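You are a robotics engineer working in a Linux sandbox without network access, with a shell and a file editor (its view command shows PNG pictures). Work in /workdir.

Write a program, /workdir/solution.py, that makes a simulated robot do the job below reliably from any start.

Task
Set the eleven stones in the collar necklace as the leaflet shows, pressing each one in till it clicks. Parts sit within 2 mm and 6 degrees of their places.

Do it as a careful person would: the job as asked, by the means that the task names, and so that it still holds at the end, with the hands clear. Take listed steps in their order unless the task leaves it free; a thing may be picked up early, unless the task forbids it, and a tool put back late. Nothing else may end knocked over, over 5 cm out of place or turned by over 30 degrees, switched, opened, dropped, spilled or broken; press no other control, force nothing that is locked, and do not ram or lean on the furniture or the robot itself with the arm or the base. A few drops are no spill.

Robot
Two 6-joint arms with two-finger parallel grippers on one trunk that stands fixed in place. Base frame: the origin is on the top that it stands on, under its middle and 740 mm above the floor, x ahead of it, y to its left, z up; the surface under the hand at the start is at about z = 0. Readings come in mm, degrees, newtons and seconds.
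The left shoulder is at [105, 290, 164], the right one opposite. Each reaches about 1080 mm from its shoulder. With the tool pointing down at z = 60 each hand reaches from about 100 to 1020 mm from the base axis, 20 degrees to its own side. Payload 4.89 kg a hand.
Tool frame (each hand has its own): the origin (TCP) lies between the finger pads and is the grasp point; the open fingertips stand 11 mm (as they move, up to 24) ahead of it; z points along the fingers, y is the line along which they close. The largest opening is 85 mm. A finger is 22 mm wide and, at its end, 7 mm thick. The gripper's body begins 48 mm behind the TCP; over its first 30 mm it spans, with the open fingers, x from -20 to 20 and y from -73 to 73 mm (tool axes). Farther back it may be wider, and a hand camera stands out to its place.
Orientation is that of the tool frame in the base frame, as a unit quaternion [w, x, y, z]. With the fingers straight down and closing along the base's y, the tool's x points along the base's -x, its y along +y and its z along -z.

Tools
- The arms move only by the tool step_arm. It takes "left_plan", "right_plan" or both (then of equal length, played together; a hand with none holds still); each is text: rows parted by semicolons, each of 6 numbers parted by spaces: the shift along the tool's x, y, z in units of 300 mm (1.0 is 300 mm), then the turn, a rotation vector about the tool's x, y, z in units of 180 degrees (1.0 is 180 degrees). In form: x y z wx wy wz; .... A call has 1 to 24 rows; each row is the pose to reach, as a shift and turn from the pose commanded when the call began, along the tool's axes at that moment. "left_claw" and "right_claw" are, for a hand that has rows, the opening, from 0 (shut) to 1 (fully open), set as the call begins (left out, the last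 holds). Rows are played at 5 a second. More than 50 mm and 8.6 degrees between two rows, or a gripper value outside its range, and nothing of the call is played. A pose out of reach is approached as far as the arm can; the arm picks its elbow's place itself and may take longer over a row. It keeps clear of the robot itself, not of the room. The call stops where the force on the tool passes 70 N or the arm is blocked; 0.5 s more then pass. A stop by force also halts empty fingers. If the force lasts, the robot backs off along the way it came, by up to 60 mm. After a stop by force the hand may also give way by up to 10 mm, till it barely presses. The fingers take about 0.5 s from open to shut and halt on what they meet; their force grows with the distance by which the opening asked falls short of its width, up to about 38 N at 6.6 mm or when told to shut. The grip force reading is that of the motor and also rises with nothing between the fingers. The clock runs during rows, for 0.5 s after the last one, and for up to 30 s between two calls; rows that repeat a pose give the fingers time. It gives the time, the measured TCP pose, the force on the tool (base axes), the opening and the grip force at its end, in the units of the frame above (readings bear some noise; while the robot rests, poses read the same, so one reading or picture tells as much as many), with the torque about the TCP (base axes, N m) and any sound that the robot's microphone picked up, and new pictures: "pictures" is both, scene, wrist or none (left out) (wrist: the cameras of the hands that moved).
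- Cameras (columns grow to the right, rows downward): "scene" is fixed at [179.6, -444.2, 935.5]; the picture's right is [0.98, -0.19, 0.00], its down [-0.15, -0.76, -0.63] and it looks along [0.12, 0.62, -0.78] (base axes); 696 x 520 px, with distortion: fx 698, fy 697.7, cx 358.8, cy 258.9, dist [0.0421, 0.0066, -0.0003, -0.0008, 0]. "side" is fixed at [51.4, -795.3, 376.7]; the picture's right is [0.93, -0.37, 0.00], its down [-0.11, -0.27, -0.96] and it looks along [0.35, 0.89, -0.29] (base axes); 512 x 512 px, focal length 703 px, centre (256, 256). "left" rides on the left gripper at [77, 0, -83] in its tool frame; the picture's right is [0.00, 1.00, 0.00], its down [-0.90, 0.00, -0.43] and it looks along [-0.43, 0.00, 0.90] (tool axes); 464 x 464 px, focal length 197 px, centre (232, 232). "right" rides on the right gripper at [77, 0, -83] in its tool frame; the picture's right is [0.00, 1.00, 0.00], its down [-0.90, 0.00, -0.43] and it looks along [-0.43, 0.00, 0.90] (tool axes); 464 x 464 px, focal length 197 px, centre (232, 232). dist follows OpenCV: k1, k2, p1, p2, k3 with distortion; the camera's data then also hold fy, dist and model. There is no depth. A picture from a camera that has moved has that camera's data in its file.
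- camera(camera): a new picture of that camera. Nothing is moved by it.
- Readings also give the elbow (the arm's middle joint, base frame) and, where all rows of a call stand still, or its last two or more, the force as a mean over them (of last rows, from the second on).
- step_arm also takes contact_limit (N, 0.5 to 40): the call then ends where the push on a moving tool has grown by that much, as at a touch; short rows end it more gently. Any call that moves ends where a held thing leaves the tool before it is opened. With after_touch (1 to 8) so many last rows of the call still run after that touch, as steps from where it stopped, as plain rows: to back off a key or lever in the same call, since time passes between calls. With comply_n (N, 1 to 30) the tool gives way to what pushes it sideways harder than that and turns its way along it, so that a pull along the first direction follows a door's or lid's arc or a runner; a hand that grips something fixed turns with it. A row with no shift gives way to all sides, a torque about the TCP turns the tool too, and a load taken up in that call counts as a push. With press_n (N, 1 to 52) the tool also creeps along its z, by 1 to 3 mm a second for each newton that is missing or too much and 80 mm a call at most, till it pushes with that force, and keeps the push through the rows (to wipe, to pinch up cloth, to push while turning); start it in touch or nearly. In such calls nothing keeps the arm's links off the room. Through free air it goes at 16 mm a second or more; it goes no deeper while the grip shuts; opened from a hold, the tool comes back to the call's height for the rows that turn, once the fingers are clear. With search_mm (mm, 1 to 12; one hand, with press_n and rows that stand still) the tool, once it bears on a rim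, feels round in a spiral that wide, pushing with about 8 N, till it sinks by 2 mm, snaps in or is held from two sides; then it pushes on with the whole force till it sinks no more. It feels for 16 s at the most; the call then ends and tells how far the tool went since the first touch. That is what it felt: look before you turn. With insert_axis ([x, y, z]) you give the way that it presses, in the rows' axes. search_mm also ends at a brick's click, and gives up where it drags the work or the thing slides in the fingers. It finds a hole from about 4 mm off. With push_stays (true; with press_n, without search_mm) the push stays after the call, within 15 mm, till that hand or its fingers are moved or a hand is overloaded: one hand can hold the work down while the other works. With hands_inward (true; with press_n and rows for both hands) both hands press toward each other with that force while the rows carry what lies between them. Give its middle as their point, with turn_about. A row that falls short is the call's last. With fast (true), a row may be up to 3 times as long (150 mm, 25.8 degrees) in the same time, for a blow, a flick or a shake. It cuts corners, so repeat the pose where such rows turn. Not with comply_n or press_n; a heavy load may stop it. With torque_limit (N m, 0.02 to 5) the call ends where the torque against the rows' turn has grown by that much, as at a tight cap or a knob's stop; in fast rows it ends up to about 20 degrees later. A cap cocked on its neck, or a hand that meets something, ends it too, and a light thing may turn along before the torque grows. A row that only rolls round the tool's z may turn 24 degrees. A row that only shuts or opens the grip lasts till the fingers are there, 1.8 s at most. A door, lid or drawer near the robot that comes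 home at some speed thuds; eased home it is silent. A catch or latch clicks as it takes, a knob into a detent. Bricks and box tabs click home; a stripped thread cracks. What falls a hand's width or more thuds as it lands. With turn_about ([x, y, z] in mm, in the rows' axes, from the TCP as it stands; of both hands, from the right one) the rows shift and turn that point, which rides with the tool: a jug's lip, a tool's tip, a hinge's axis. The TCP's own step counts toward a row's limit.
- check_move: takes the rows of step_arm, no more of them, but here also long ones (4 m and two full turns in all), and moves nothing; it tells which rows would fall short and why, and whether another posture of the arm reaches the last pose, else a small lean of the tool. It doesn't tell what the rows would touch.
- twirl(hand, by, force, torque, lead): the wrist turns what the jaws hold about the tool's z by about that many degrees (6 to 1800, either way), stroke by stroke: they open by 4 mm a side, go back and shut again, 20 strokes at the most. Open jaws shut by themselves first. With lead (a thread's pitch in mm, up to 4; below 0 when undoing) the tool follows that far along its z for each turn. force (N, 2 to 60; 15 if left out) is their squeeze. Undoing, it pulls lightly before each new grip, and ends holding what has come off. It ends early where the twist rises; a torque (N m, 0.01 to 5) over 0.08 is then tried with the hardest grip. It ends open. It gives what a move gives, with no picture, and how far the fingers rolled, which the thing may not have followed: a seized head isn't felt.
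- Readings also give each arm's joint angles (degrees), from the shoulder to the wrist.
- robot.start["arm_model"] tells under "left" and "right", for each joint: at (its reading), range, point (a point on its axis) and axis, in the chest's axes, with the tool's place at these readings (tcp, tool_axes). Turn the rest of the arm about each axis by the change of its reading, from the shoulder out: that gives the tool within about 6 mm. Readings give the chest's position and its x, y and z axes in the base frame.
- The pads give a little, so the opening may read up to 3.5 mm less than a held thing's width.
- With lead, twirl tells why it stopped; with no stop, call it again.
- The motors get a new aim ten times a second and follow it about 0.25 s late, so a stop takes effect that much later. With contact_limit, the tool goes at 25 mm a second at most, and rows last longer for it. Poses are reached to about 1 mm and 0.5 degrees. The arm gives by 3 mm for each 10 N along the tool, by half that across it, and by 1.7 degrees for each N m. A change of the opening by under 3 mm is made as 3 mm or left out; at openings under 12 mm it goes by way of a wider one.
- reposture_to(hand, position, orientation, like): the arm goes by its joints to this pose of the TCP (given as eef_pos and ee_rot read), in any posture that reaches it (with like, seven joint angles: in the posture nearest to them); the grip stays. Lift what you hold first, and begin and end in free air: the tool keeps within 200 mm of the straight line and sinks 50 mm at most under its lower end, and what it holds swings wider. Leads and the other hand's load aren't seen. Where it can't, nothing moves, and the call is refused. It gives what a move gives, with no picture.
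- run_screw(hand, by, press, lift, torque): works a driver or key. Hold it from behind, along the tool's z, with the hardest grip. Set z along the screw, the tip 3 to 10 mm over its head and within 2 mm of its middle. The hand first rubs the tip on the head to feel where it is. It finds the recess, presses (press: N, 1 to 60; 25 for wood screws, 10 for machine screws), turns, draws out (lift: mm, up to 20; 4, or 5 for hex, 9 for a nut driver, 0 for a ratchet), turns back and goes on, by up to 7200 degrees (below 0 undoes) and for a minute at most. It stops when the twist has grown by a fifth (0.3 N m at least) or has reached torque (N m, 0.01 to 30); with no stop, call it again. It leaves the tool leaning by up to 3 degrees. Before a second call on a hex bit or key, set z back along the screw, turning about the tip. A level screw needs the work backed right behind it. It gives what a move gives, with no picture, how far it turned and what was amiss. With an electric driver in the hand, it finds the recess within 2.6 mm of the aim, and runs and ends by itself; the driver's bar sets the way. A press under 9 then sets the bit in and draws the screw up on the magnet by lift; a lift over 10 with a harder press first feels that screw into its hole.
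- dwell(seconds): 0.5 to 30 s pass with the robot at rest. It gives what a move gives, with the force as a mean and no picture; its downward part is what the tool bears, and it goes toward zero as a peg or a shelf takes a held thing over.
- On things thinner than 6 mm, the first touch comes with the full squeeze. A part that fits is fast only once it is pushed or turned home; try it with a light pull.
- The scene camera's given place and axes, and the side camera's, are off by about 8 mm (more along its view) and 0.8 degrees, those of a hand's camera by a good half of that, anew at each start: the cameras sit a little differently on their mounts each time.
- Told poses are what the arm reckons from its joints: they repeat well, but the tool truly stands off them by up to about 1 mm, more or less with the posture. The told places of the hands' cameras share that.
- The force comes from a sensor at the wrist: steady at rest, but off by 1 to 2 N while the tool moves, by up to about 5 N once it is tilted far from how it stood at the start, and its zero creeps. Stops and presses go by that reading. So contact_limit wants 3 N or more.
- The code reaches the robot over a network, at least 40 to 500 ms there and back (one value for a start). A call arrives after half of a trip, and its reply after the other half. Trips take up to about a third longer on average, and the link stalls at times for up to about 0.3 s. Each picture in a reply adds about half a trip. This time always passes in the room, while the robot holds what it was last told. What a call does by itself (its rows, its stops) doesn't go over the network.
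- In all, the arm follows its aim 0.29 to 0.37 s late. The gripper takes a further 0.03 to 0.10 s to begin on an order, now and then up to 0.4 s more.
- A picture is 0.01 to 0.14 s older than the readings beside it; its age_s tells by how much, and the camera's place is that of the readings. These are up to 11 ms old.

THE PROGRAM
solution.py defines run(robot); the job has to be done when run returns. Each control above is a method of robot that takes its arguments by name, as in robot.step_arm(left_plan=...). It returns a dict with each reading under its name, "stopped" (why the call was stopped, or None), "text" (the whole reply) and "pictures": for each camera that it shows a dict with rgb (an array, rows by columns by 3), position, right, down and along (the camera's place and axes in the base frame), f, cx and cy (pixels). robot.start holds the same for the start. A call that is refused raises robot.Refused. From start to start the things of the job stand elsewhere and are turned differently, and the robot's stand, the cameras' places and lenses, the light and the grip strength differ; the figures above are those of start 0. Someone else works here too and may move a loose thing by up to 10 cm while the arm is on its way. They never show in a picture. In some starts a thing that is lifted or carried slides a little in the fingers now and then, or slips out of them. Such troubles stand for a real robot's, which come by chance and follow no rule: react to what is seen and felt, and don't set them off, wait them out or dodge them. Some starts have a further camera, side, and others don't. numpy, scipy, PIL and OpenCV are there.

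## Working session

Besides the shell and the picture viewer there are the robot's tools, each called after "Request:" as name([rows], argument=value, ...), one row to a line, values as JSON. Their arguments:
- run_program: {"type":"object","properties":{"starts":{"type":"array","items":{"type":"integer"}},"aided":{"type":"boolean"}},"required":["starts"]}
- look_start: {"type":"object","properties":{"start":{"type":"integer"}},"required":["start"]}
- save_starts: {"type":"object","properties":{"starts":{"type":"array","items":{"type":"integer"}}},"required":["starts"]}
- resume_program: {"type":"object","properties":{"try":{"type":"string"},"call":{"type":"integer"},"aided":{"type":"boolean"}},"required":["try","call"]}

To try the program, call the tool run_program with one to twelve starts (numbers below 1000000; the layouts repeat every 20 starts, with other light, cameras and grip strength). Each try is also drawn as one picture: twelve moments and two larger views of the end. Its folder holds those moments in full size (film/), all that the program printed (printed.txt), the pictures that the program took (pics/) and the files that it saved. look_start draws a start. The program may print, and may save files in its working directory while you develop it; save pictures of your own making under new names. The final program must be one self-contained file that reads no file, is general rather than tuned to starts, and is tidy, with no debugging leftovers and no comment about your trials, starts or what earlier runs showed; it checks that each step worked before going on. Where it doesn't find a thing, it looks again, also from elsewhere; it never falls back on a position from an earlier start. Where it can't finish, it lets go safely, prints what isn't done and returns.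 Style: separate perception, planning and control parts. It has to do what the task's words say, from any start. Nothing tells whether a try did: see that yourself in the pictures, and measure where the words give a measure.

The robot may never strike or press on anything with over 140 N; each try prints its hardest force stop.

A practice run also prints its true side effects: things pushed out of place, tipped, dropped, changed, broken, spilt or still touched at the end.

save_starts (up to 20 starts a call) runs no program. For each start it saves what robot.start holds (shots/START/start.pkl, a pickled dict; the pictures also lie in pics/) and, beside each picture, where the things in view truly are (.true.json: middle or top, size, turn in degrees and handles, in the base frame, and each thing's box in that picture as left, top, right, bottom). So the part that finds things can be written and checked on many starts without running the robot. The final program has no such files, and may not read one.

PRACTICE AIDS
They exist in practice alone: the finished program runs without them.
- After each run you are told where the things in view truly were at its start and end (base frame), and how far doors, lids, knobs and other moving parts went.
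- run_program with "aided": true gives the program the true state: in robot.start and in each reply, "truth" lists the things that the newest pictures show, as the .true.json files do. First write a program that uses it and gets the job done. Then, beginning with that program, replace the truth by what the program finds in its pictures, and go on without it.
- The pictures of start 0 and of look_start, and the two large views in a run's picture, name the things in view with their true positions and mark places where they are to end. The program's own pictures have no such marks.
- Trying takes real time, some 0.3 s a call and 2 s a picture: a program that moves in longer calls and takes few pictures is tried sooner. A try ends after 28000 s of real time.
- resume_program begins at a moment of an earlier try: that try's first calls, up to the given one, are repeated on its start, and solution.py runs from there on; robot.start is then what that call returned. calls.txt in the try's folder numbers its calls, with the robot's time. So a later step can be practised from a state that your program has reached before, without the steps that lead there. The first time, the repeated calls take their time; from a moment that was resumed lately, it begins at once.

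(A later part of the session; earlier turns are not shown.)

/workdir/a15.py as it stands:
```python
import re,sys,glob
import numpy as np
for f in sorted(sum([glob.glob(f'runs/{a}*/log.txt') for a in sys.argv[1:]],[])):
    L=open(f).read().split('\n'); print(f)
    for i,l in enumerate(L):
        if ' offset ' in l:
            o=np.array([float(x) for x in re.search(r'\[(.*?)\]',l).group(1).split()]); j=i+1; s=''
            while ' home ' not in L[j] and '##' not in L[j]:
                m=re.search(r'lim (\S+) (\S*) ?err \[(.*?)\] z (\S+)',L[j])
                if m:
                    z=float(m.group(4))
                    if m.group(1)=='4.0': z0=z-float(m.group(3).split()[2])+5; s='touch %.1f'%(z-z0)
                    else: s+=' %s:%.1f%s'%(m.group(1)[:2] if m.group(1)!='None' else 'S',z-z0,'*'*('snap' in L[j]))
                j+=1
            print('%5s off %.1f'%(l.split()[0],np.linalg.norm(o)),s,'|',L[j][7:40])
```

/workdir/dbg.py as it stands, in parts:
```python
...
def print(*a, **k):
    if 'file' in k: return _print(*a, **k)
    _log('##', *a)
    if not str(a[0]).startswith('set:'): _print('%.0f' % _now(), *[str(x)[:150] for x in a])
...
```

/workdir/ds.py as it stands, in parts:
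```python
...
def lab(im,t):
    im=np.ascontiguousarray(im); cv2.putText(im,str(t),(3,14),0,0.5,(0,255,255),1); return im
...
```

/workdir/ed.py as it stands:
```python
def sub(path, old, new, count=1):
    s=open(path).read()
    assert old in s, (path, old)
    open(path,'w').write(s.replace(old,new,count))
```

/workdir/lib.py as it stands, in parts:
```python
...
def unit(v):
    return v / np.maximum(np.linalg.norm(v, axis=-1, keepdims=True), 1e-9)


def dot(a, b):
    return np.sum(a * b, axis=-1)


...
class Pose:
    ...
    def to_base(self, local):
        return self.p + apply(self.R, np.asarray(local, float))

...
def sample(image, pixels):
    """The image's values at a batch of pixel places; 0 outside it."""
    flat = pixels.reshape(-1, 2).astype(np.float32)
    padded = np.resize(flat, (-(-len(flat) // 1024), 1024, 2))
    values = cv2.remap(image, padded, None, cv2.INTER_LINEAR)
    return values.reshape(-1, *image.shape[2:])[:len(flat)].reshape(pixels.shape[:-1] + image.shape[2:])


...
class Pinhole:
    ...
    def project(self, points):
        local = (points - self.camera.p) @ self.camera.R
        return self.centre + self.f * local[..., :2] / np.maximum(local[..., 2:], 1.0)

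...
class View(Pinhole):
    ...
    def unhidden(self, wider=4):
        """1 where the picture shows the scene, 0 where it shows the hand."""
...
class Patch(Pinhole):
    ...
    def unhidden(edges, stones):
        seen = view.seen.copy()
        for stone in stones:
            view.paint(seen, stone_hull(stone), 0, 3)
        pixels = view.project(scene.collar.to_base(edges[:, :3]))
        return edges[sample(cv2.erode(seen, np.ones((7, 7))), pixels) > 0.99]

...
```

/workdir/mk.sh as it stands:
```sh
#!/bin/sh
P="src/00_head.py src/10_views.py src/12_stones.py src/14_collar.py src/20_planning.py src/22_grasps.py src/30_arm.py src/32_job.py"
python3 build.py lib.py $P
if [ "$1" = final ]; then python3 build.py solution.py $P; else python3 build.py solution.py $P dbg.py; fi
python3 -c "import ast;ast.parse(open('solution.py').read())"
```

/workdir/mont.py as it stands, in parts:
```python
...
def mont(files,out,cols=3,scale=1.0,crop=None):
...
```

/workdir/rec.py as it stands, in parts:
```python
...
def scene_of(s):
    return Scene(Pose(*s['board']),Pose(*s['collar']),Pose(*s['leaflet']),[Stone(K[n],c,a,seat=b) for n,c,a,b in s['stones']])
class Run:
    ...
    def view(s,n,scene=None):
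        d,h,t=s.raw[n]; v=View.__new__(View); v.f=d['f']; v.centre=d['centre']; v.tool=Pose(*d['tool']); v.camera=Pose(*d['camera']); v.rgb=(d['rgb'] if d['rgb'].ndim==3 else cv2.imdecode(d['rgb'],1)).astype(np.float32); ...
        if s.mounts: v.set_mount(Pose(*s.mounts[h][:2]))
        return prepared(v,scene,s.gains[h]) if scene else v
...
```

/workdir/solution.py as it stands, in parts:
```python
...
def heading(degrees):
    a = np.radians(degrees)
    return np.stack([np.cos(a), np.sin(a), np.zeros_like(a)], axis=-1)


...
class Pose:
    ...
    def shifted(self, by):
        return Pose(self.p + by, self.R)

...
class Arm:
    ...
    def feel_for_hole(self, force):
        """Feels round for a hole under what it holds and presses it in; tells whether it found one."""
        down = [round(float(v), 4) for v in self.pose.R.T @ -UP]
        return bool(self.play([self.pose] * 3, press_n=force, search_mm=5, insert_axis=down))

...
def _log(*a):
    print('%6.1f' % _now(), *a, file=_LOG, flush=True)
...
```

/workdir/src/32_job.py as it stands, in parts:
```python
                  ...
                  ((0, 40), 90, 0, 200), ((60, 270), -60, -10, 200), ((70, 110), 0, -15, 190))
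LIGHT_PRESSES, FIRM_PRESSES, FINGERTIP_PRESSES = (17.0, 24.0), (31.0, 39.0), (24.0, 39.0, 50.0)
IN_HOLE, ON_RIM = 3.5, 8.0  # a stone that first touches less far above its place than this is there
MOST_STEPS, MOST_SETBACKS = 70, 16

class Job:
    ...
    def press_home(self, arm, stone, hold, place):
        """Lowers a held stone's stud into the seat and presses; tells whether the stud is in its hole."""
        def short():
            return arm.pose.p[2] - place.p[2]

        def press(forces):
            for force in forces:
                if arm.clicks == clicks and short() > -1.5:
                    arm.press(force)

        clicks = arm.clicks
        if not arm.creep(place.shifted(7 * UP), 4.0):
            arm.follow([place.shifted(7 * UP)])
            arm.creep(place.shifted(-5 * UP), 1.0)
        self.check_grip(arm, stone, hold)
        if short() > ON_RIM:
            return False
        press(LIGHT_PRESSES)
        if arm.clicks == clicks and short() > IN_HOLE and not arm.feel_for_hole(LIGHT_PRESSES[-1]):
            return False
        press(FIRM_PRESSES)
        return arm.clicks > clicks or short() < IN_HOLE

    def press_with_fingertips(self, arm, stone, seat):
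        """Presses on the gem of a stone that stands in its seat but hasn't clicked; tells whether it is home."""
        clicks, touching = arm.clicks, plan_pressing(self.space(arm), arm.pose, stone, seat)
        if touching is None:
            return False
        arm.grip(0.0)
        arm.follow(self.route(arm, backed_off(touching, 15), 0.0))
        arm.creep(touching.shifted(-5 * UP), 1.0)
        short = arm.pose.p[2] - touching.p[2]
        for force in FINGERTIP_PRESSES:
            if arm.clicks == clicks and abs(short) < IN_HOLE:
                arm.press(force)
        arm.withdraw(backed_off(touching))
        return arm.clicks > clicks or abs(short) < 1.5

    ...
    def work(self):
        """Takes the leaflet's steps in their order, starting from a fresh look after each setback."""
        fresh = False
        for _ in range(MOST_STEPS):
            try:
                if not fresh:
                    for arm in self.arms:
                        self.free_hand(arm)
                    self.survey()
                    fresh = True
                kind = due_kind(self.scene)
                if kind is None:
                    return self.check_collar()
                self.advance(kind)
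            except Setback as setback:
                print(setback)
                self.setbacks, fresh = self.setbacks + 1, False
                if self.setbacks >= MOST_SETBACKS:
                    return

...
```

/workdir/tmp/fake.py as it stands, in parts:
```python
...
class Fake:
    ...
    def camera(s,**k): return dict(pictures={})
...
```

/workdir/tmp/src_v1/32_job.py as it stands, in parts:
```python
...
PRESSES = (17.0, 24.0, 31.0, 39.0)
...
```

```bash
cd /workdir && awk '$1>60 && $1<112' runs/019_start15/log.txt | cut -c1-190 | grep -v "^ *[a-z]"; echo ...; awk '$1>328 && $1<404' runs/019_start12/log.txt | cut -c1-190| grep -v "^ *[a-z]"; grep -h fingertips runs/019_*/log.txt | awk '{print $3}' | sort | uniq -c; python3 - <<'E'
import re,glob
import numpy as np
R=[]
for f in sorted(glob.glob('/workdir/runs/01[2-8]*/log.txt')):
    L=open(f).read().split('\n')
    for i,l in enumerate(L):
        if 'lim 17' in l and 'lim 4.0' in L[i-1] and 'snap' not in l:
            z=lambda s:float(re.search(r' z (\S+)',s).group(1))
            s=float(re.search(r'err \[(.*?)\]',L[i-1]).group(1).split()[2])-5+z(l)-z(L[i-1])
            R.append((round(s,1),'snap' in L[i+1]))
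print(sorted(r[0] for r in R if r[1])); print([r for r in R if not r[1]])
E
```

```text
  60.2    #22 r lim 4.0  err [-0.6 -0.2 -0.2] z 42.4 F [-0.3, -0.4, 0.5] w 38.5   
  61.5    #23 r lim None  err [0. 0. 0.] z 42.4 F [0.7, 0.3, 0.3] w 27.5   
  64.6 hold (0.0 0.0 1.6 0) 17 TRUE carn [-0.2 -0.2  0.6] t0
  64.6 collar (array([0.5, 0.4, 0. ]), np.float64(0.2))
  65.8 offset [ 1.1 -2.9  0. ]
  68.0    #27 r lim 4.0  err [-0.5 -0.1 -0.3] z 51.3 F [-0.5, 0.7, 0.4] w 27.5   
  71.0    #29 r lim 4.0  err [-0.2 -0.1  8.8] z 48.4 F [-0.3, 0.0, 1.0] w 27.5  the force on the tool changed by as much as  
  73.2    #30 r lim 17.0  err [ 0.1  0.1 11.2] z 48.3 F [-0.3, 0.4, 0.7] w 27.5  the force on the tool changed by as much as  
  76.9    #31 r lim 24.0  err [0.1 2.1 8. ] z 42.4 F [-4.4, 1.9, 20.2] w 27.5   
  77.9 home True [ 0.   2.2 -2. ] tool axes [-2.2 -0.   2. ]
  88.5 refit True carn [289.   35.1  22.6] t0 s0.87 [18, 19] TRUE carn [-0.  -0.1  1.4] t0
  90.1    #38 l lim None  err [0.1 0.2 0.4] z 55.4 F [-0.2, 0.3, -0.3] w 0.0   
  96.5    #40 l lim 4.0  err [-0.4 -0.4  4.7] z 56.6 F [0.0, 0.4, 0.7] w 0.0  the force on the tool changed by as much as  
  99.5    #41 l lim 24.0  err [ 0.7  0.  12.8] z 55.5 F [-0.2, 0.1, 1.5] w 0.0 snap the force on the tool changed by as much as  
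 100.9 fingertips True
 100.9 ## set: carnelian
 108.8 refit True turq [448.  -61.2  20.3] t0 s0.89 [20, 21] TRUE turq [-0.   0.2  0.7] t0
 108.8 setting right 0.1s hold (0.0 0.0 1.6 0) gap 10 tilts 0 0 end 0 cost 0.2 seat -26.0
 111.3 refit True turq [448.  -61.2  20.3] t0 s0.92 [20, 21, 22] TRUE turq [-0.   0.2  0.7] t0
...
 331.4 hold (0.0 0.0 1.6 0) 44 TRUE lapi [-1.1  0.1  0.3] t2
 331.4 collar (array([0.2, 0.4, 0. ]), np.float64(-1.0))
 332.9 offset [-1.1 -1.6  0. ]
 335.4    #126 l lim 4.0  err [-0.5  0.1  0.1] z 52.1 F [0.0, 0.3, 0.2] w 19.9   
 339.0    #128 l lim 4.0  err [ 0.4 -0.5  8.6] z 48.6 F [-0.1, -0.2, 1.1] w 19.9  he force on the tool changed by as much as w 
 341.5    #129 l lim 17.0  err [ 0.2  0.  11.2] z 48.5 F [0.0, 0.1, 1.4] w 19.9  he force on the tool changed by as much as w 
 344.6    #130 l lim 24.0  err [ 0.1 -0.6 13.2] z 47.8 F [0.6, 0.1, 1.4] w 19.9  the force on the tool changed by as much as  
 349.1    #131 l lim 31.0  err [ 0.1 -0.3 10.8] z 42.1 F [0.4, 0.7, 1.2] w 19.6  the force on the tool changed by as much as  
 349.1 home True [ 0.8 -1.4 -2.9] tool axes [-0.3 -1.6  2.9]
 356.5 refit True lapi [346.6  10.5  25.1] t17 s0.76 [45, 46] TRUE lapi [-0.6  0.5 -0.1] t19
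 356.5 setting left 0.1s hold (0.0 0.0 1.6 0) gap 10 tilts 17 0 end 0 cost 0.6 seat 71.6
 360.2 refit True lapi [346.6  10.5  25.1] t17 s0.74 [45, 46, 47] TRUE lapi [-0.6  0.5 -0.1] t19
 363.1    #137 l lim 4.0  err [0.1 0.2 0. ] z 48.6 F [0.4, 1.3, -0.1] w 30.5   
 364.8    #138 l lim 4.0  err [ 0.1 -0.4  0.4] z 47.1 F [0.2, 1.2, -0.6] w 30.5   
 366.3    #139 l lim None  err [ 0.   0.  -0.1] z 47.0 F [-0.2, 1.1, -0.6] w 19.9   
 370.5 hold (0.0 0.0 1.6 0) 48 TRUE lapi [ 0.5  0.4 -0.2] t4
 370.5 collar (array([-0.1,  0.1,  0. ]), np.float64(-0.0))
 372.1 offset [-3.2  1.4  0. ]
 374.5    #143 l lim 4.0  err [-0.5  0.  -0.8] z 51.2 F [0.1, -0.2, 0.5] w 19.9   
 378.2    #145 l lim 4.0  err [ 0.8 -0.3  8.1] z 48.1 F [-0.1, -0.2, 0.7] w 19.9  he force on the tool changed by as much as w 
 381.6    #146 l lim 17.0  err [ 0.9 -0.8  7.5] z 44.3 F [0.0, -1.5, 1.9] w 19.6 snap the force on the tool changed by as much as  
 381.6 home True [ 1.7 -1.1 -0.7] tool axes [-1.2 -1.6  0.7]
 381.6 ## set: lapis
 393.0 refit True lapi [ 384.8 -370.8    7.9] t0 s0.80 [49, 50] TRUE lapi [ 0.2 -0.2  0.1] t0
 393.0 setting right 0.1s hold (0.0 0.0 1.6 0) gap 10 tilts 0 0 end 0 cost 0.2 seat -71.6
 395.0 refit True lapi [ 385.  -370.9    8. ] t0 s0.75 [49, 50, 51] TRUE lapi [-0.  -0.1  0. ] t0
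 398.0    #153 r lim 4.0  err [ 0.3 -0.6 -0.1] z 32.5 F [-0.2, -0.6, 0.1] w 30.5   
 399.7    #154 r lim 4.0  err [ 0.4 -0.1  0.2] z 30.8 F [-0.2, -0.5, 0.1] w 30.5   
 401.2    #155 r lim None  err [0. 0. 0.] z 30.8 F [-0.3, -0.4, 0.2] w 19.9   
 402.8    #156 r lim None  err [-0.7  0.4 -0.8] z 76.8 F [-0.1, -0.5, -0.4] w 0.0  the held thing left the tool; the commanded  
 402.8 ## the lapis slipped out of the fingers
      6 True
[-0.3, 0.3, 0.3, 0.4, 0.4, 0.4, 0.4, 0.5, 0.5, 0.6, 0.7, 0.7, 0.8, 0.8, 0.8, 1.0, 1.0, 1.0, 1.1, 1.1, 1.1, 1.1, 1.1, 1.1, 1.1, 1.2, 1.2, 1.2, 1.2, 1.2, 1.2, 1.2, 1.3, 1.3, 1.4, 1.4, 1.4, 1.4, 1.5, 1.5, 1.5, 1.5, 1.6, 1.6, 1.6, 1.7, 1.7, 1.7, 1.7, 1.7, 1.8, 1.8, 1.8, 1.8, 1.9, 1.9, 1.9, 2.0, 2.0, 2.0, 2.0, 2.1, 2.1, 2.3, 2.3, 2.4, 2.4, 2.8, 3.0]
[(3.0, False)]
```

```bash
cd /workdir && python3 - <<'E'
from ed import sub
J='src/32_job.py'
sub(J,'''        press(LIGHT_PRESSES)
        if arm.clicks == clicks and short() > IN_HOLE and not arm.feel_for_hole(LIGHT_PRESSES[-1]):
            return False
        press(FIRM_PRESSES)
''','''        press(PRESSES[:1])
        if arm.clicks == clicks and short() > IN_HOLE and not arm.feel_for_hole(PRESSES[0]):
            return False
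        press(PRESSES[1:])
''')
sub(J,'''LIGHT_PRESSES, FIRM_PRESSES, FINGERTIP_PRESSES = (17.0, 24.0), (31.0, 39.0), (24.0, 39.0, 50.0)
IN_HOLE, ON_RIM = 3.5, 8.0  # a stone that first touches less far above its place than this is there''','''PRESSES, FINGERTIP_PRESSES = (17.0, 24.0, 31.0, 39.0), (24.0, 39.0, 50.0)
IN_HOLE, ON_RIM = 2.5, 8.0  # how far above its place a stone stands at most, with its stud there''')
sub(J,'''abs(short) < IN_HOLE:''','''abs(short) < IN_HOLE + 1:''')
E
./mk.sh && cat >> solution.py <<'E'
_ph = Job.press_home; _rng = np.random.default_rng(5)
def _ph2(self, arm, stone, hold, place):
    off = heading(_rng.uniform(0, 360)) * _rng.uniform(1.5, 3.5); _log('offset', off)
    return _ph(self, arm, stone, hold, place.shifted(off))
Job.press_home = _ph2
E
```

```text
(no output)
```

Request:
run_program(starts=[12,15], aided=true)

```text
start 12: the program ran to its end; ended at 865 s after 321 calls; force stops 0; side effects: none; picture: runs/020_start12/film.png
truly, at the start (base frame, mm): carnelian stone middle [208.0, -159.0, 9.0], turned 1.0 degrees; turquoise stone middle [228.0, -221.0, 12.0], turned 57.0 degrees; turquoise stone middle [260.0, 220.0, 9.0], turned -112.0 degrees; moonstone stone middle [457.0, 77.0, 20.0], turned -48.0 degrees; moonstone stone middle [322.0, -367.0, 8.0], turned -179.0 degrees; lapis stone middle [385.0, -371.0, 8.0], turned -115.0 degrees; lapis stone middle [291.0, 63.0, 20.0], turned 88.0 degrees; amber stone middle [451.0, 187.0, 20.0], turned -146.0 degrees; amber stone middle [262.0, -5.0, 20.0], turned 86.0 degrees; jade stone middle [379.0, -311.0, 20.0], turned -34.0 degrees; jade stone middle [370.0, 200.0, 8.0], turned 157.0 degrees; collar necklace leaflet middle [603.0,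 -50.0, 133.0], turned -92.0 degrees; setting board middle [355.0, -65.0, 10.0], turned -90.0 degrees; collar necklace middle [357.0, -65.0, 16.0], turned -90.0 degrees
truly, at the end (base frame, mm): carnelian stone middle [289.0, -65.0, 23.0], turned -48.0 degrees; turquoise stone middle [297.0, -99.0, 23.0], turned -109.0 degrees; turquoise stone middle [296.0, -31.0, 23.0], turned -167.0 degrees; moonstone stone middle [316.0, -6.0, 23.0], turned -138.0 degrees; moonstone stone middle [316.0, -124.0, 23.0], turned -49.0 degrees; lapis stone middle [342.0, -139.0, 22.0], turned -105.0 degrees; lapis stone middle [342.0, 9.0, 22.0], turned 17.0 degrees; amber stone middle [369.0, 13.0, 22.0], turned 135.0 degrees; amber stone middle [370.0, -143.0, 22.0], turned 56.0 degrees; jade stone middle [395.0, -138.0, 22.0], turned 83.0 degrees; jade stone middle [394.0, 8.0, 22.0], turned 46.0 degrees; collar necklace leaflet middle [603.0, -50.0, 133.0], turned -92.0 degrees
116 the left arm was stopped: stopped in row 3 (left hand): the held thing left the tool; the commanded pose is now the measured one
280 the right arm was stopped: stopped in row 7 (right hand): the held thing left the tool; the commanded pose is now the measured one
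755 the right arm was stopped: stopped in row 5 (right hand): the held thing left the tool; the commanded pose is now the measured one
865 all eleven stones are set
t 865 calls 321 views 131 turns 3 cpu 59

start 15: the program ran to its end; ended at 890 s after 379 calls; force stops 0; side effects: none; picture: runs/020_start15/film.png
truly, at the start (base frame, mm): carnelian stone middle [321.0, -76.0, 21.0], turned -139.0 degrees; turquoise stone middle [448.0, -61.0, 21.0], turned -44.0 degrees; turquoise stone middle [400.0, 164.0, 21.0], turned -90.0 degrees; moonstone stone middle [381.0, 130.0, 20.0], turned 143.0 degrees; moonstone stone middle [186.0, -138.0, 8.0], turned 121.0 degrees; lapis stone middle [189.0, -91.0, 8.0], turned 101.0 degrees; lapis stone middle [204.0, 173.0, 8.0], turned -92.0 degrees; amber stone middle [213.0, 226.0, 8.0], turned -154.0 degrees; amber stone middle [482.0, -298.0, 8.0], turned -36.0 degrees; jade stone middle [239.0, 103.0, 20.0], turned 71.0 degrees; jade stone middle [238.0, 318.0, 8.0], turned -20.0 degrees; collar necklace leaflet middle [612.0, -18.0, 133.0], turned -93.0 degrees; window handle middle [779.0, -294.0, 587.0], turned to 0.0 degrees (shut 0.0, open 90.0); setting board middle [355.0, 35.0, 10.0], turned -90.0 degrees; collar necklace middle [357.0, 35.0, 16.0], turned -90.0 degrees
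truly, at the end (base frame, mm): carnelian stone middle [288.0, 34.0, 23.0], turned -119.0 degrees; turquoise stone middle [296.0, 0.0, 23.0], turned -70.0 degrees; turquoise stone middle [295.0, 68.0, 23.0], turned -105.0 degrees; moonstone stone middle [314.0, 94.0, 23.0], turned 88.0 degrees; moonstone stone middle [316.0, -25.0, 23.0], turned 151.0 degrees; lapis stone middle [342.0, -39.0, 22.0], turned 93.0 degrees; lapis stone middle [340.0, 109.0, 22.0], turned -142.0 degrees; amber stone middle [367.0, 113.0, 22.0], turned -129.0 degrees; amber stone middle [369.0, -43.0, 22.0], turned 20.0 degrees; jade stone middle [393.0, 108.0, 22.0], turned -82.0 degrees; jade stone middle [395.0, -37.0, 22.0], turned -142.0 degrees; window handle middle [779.0, -294.0, 587.0], turned to 0.0 degrees (shut 0.0, open 90.0)
truly, parts that move: window handle turns from 0 (shut) to 90 (open) degrees: 0 at the start, 0 to 0 on the way, 0 at the end
257 the lapis isn't where it was
890 all eleven stones are set
t 890 calls 379 views 129 turns 7 cpu 73
```

```bash
cd /workdir && python3 a15.py 020
```

```text
runs/020_start12/log.txt
 78.0 off 3.1 touch 3.4 17:3.4 S:-0.4* | home True [-0.9  2.1 -0.4] tool a
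198.9 off 2.1 touch 2.7 17:-0.3* | home True [ 0.9 -0.2 -0.3] tool a
438.0 off 2.2 touch 4.3 17:4.3 S:0.3* | home True [-2.  -0.9  0.3] tool a
480.4 off 1.6 touch 2.5 17:0.5* | home True [ 0.9 -0.2  0.5] tool a
520.4 off 3.5 touch 4.8 17:4.8 S:0.8* | home True [-2.8 -0.8  0.8] tool a
556.0 off 1.9 touch 1.8 17:0.2* | home True [0.5 1.3 0.2] tool axes
595.7 off 3.5 touch 3.6 17:3.4 S:-0.8* | home True [ 3.  -1.1 -0.8] tool a
635.1 off 3.2 touch 5.2 17:5.2 S:1.3* | home True [-1.8  2.7  1.3] tool a
674.7 off 2.5 touch 2.3 17:-0.4* | home True [ 1.1 -1.4 -0.4] tool a
712.2 off 1.7 touch 3.3 17:3.3 S:-0.7* | home True [-1.1  2.3 -0.7] tool a
842.3 off 2.0 touch 0.0 17:-1.1* | home True [ 0.6 -0.2 -1.1] tool a
runs/020_start15/log.txt
 64.4 off 3.1 touch 4.2 17:4.2 S:-0.3* | home True [-0.7  2.2 -0.3] tool a
 95.6 off 2.1 touch 5.4 17:5.0 S:0.9* | home True [2.2 0.3 0.9] tool axes
133.9 off 2.2 touch 2.9 17:2.8 S:-1.1* | home True [-2.4 -0.4 -1.1] tool a
170.5 off 1.6 touch 2.2 17:0.3* | home True [0.3 0.2 0.3] tool axes
206.8 off 3.5 touch 3.6 17:3.6 S:-0.5* | home True [-2.3 -0.4 -0.5] tool a
238.5 off 1.9 touch 3.0 17:-1.4* | home True [ 0.3 -0.1 -1.4] tool a
405.1 off 3.5 touch 3.3 17:2.3 24:-3.8 | home True [ 2.1 -0.5 -3.7] tool a
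443.4 off 3.2 touch 3.3 17:3.0 S:-1.6* | home True [-2.1  1.7 -1.6] tool a
483.6 off 2.5 touch 4.2 17:2.3 24:-3.4 | home True [ 1.1  0.8 -2.7] tool a
515.5 off 1.7 touch 0.2 17:-1.6* | home True [-0.2  0.2 -1.6] tool a
626.3 off 2.0 touch 2.9 17:1.5 24:-4.0 | home True [ 0.8  0.3 -3.6] tool a
662.2 off 1.6 touch 3.9 17:0.0* | home True [0.6 0.6 0. ] tool axes
692.9 off 3.2 touch 2.7 17:2.2 24:-3.8 | home True [ 0.8  0.8 -3.7] tool a
786.7 off 3.3 touch 3.3 17:3.2 S:-2.4* | home True [-2.9 -1.6 -2.4] tool a
864.5 off 1.6 touch 3.4 17:2.7 S:-2.1* | home True [-0.4 -1.6 -2.1] tool a
```

```bash
cd /workdir && python3 - <<'E'
from rec import *
ims=[]
for f in sorted(glob.glob('runs/015_*/data.pkl')+glob.glob('runs/017_*/data.pkl')):
    R=Run(f.split('/')[1]); sc=scene_of([r for r in R.rec if r[0]=='survey'][0][2])
    ys,zs=np.meshgrid(np.linspace(210,-210,336),np.linspace(297,0,238)); P=sc.leaflet.to_base(np.stack([0*ys,ys,zs],-1))
    best=np.zeros(P.shape[:2]); im=np.zeros(P.shape,np.float32)
    for n in range(min(len(R.raw),60)):
        v=R.view(n); px=v.project(P); d=P-v.camera.p
        w=sample(v.unhidden(8),px)*((d@v.camera.R[:,2])>30)*np.abs(unit(d)@sc.leaflet.R[:,0])/dot(d,d)
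        m=w>best*1.3; best[m]=w[m]; im[m]=sample(v.rgb,px)[m]
    ims.append(lab(np.ascontiguousarray(im[...,::-1].astype(np.uint8)),R.name[-3:]))
mont(ims,'tmp/leaflets.png',5,1)
E
```

```text
(no output)
```

View /workdir/tmp/leaflets.png

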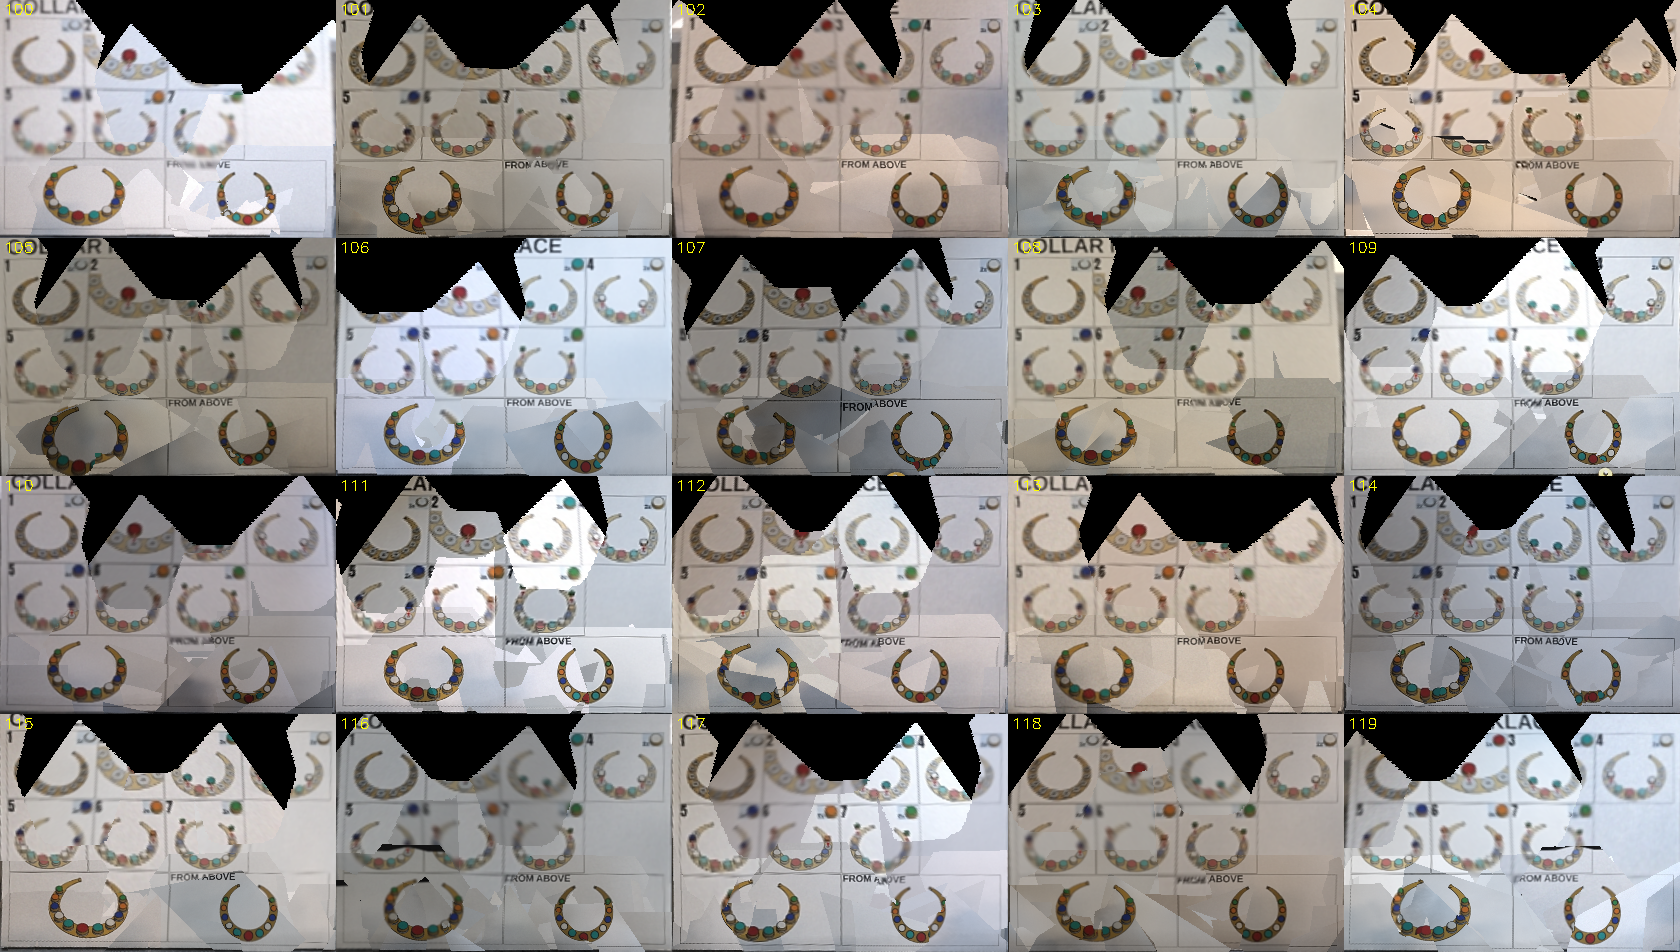

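```bash
cd /workdir && python3 - <<'E'
from ed import sub
J='src/32_job.py'
sub(J,'MOST_STEPS, MOST_SETBACKS = 70, 16','MOST_STEPS, MOST_SETBACKS = 90, 24')
sub(J,'''            except Setback as setback:
                print(setback)
                self.setbacks, fresh''','''            except (Setback, ValueError) as setback:  # the latter from a fit to a useless picture
                print(setback)
                self.setbacks, fresh''')
E
./mk.sh
```

```text
(no output)
```

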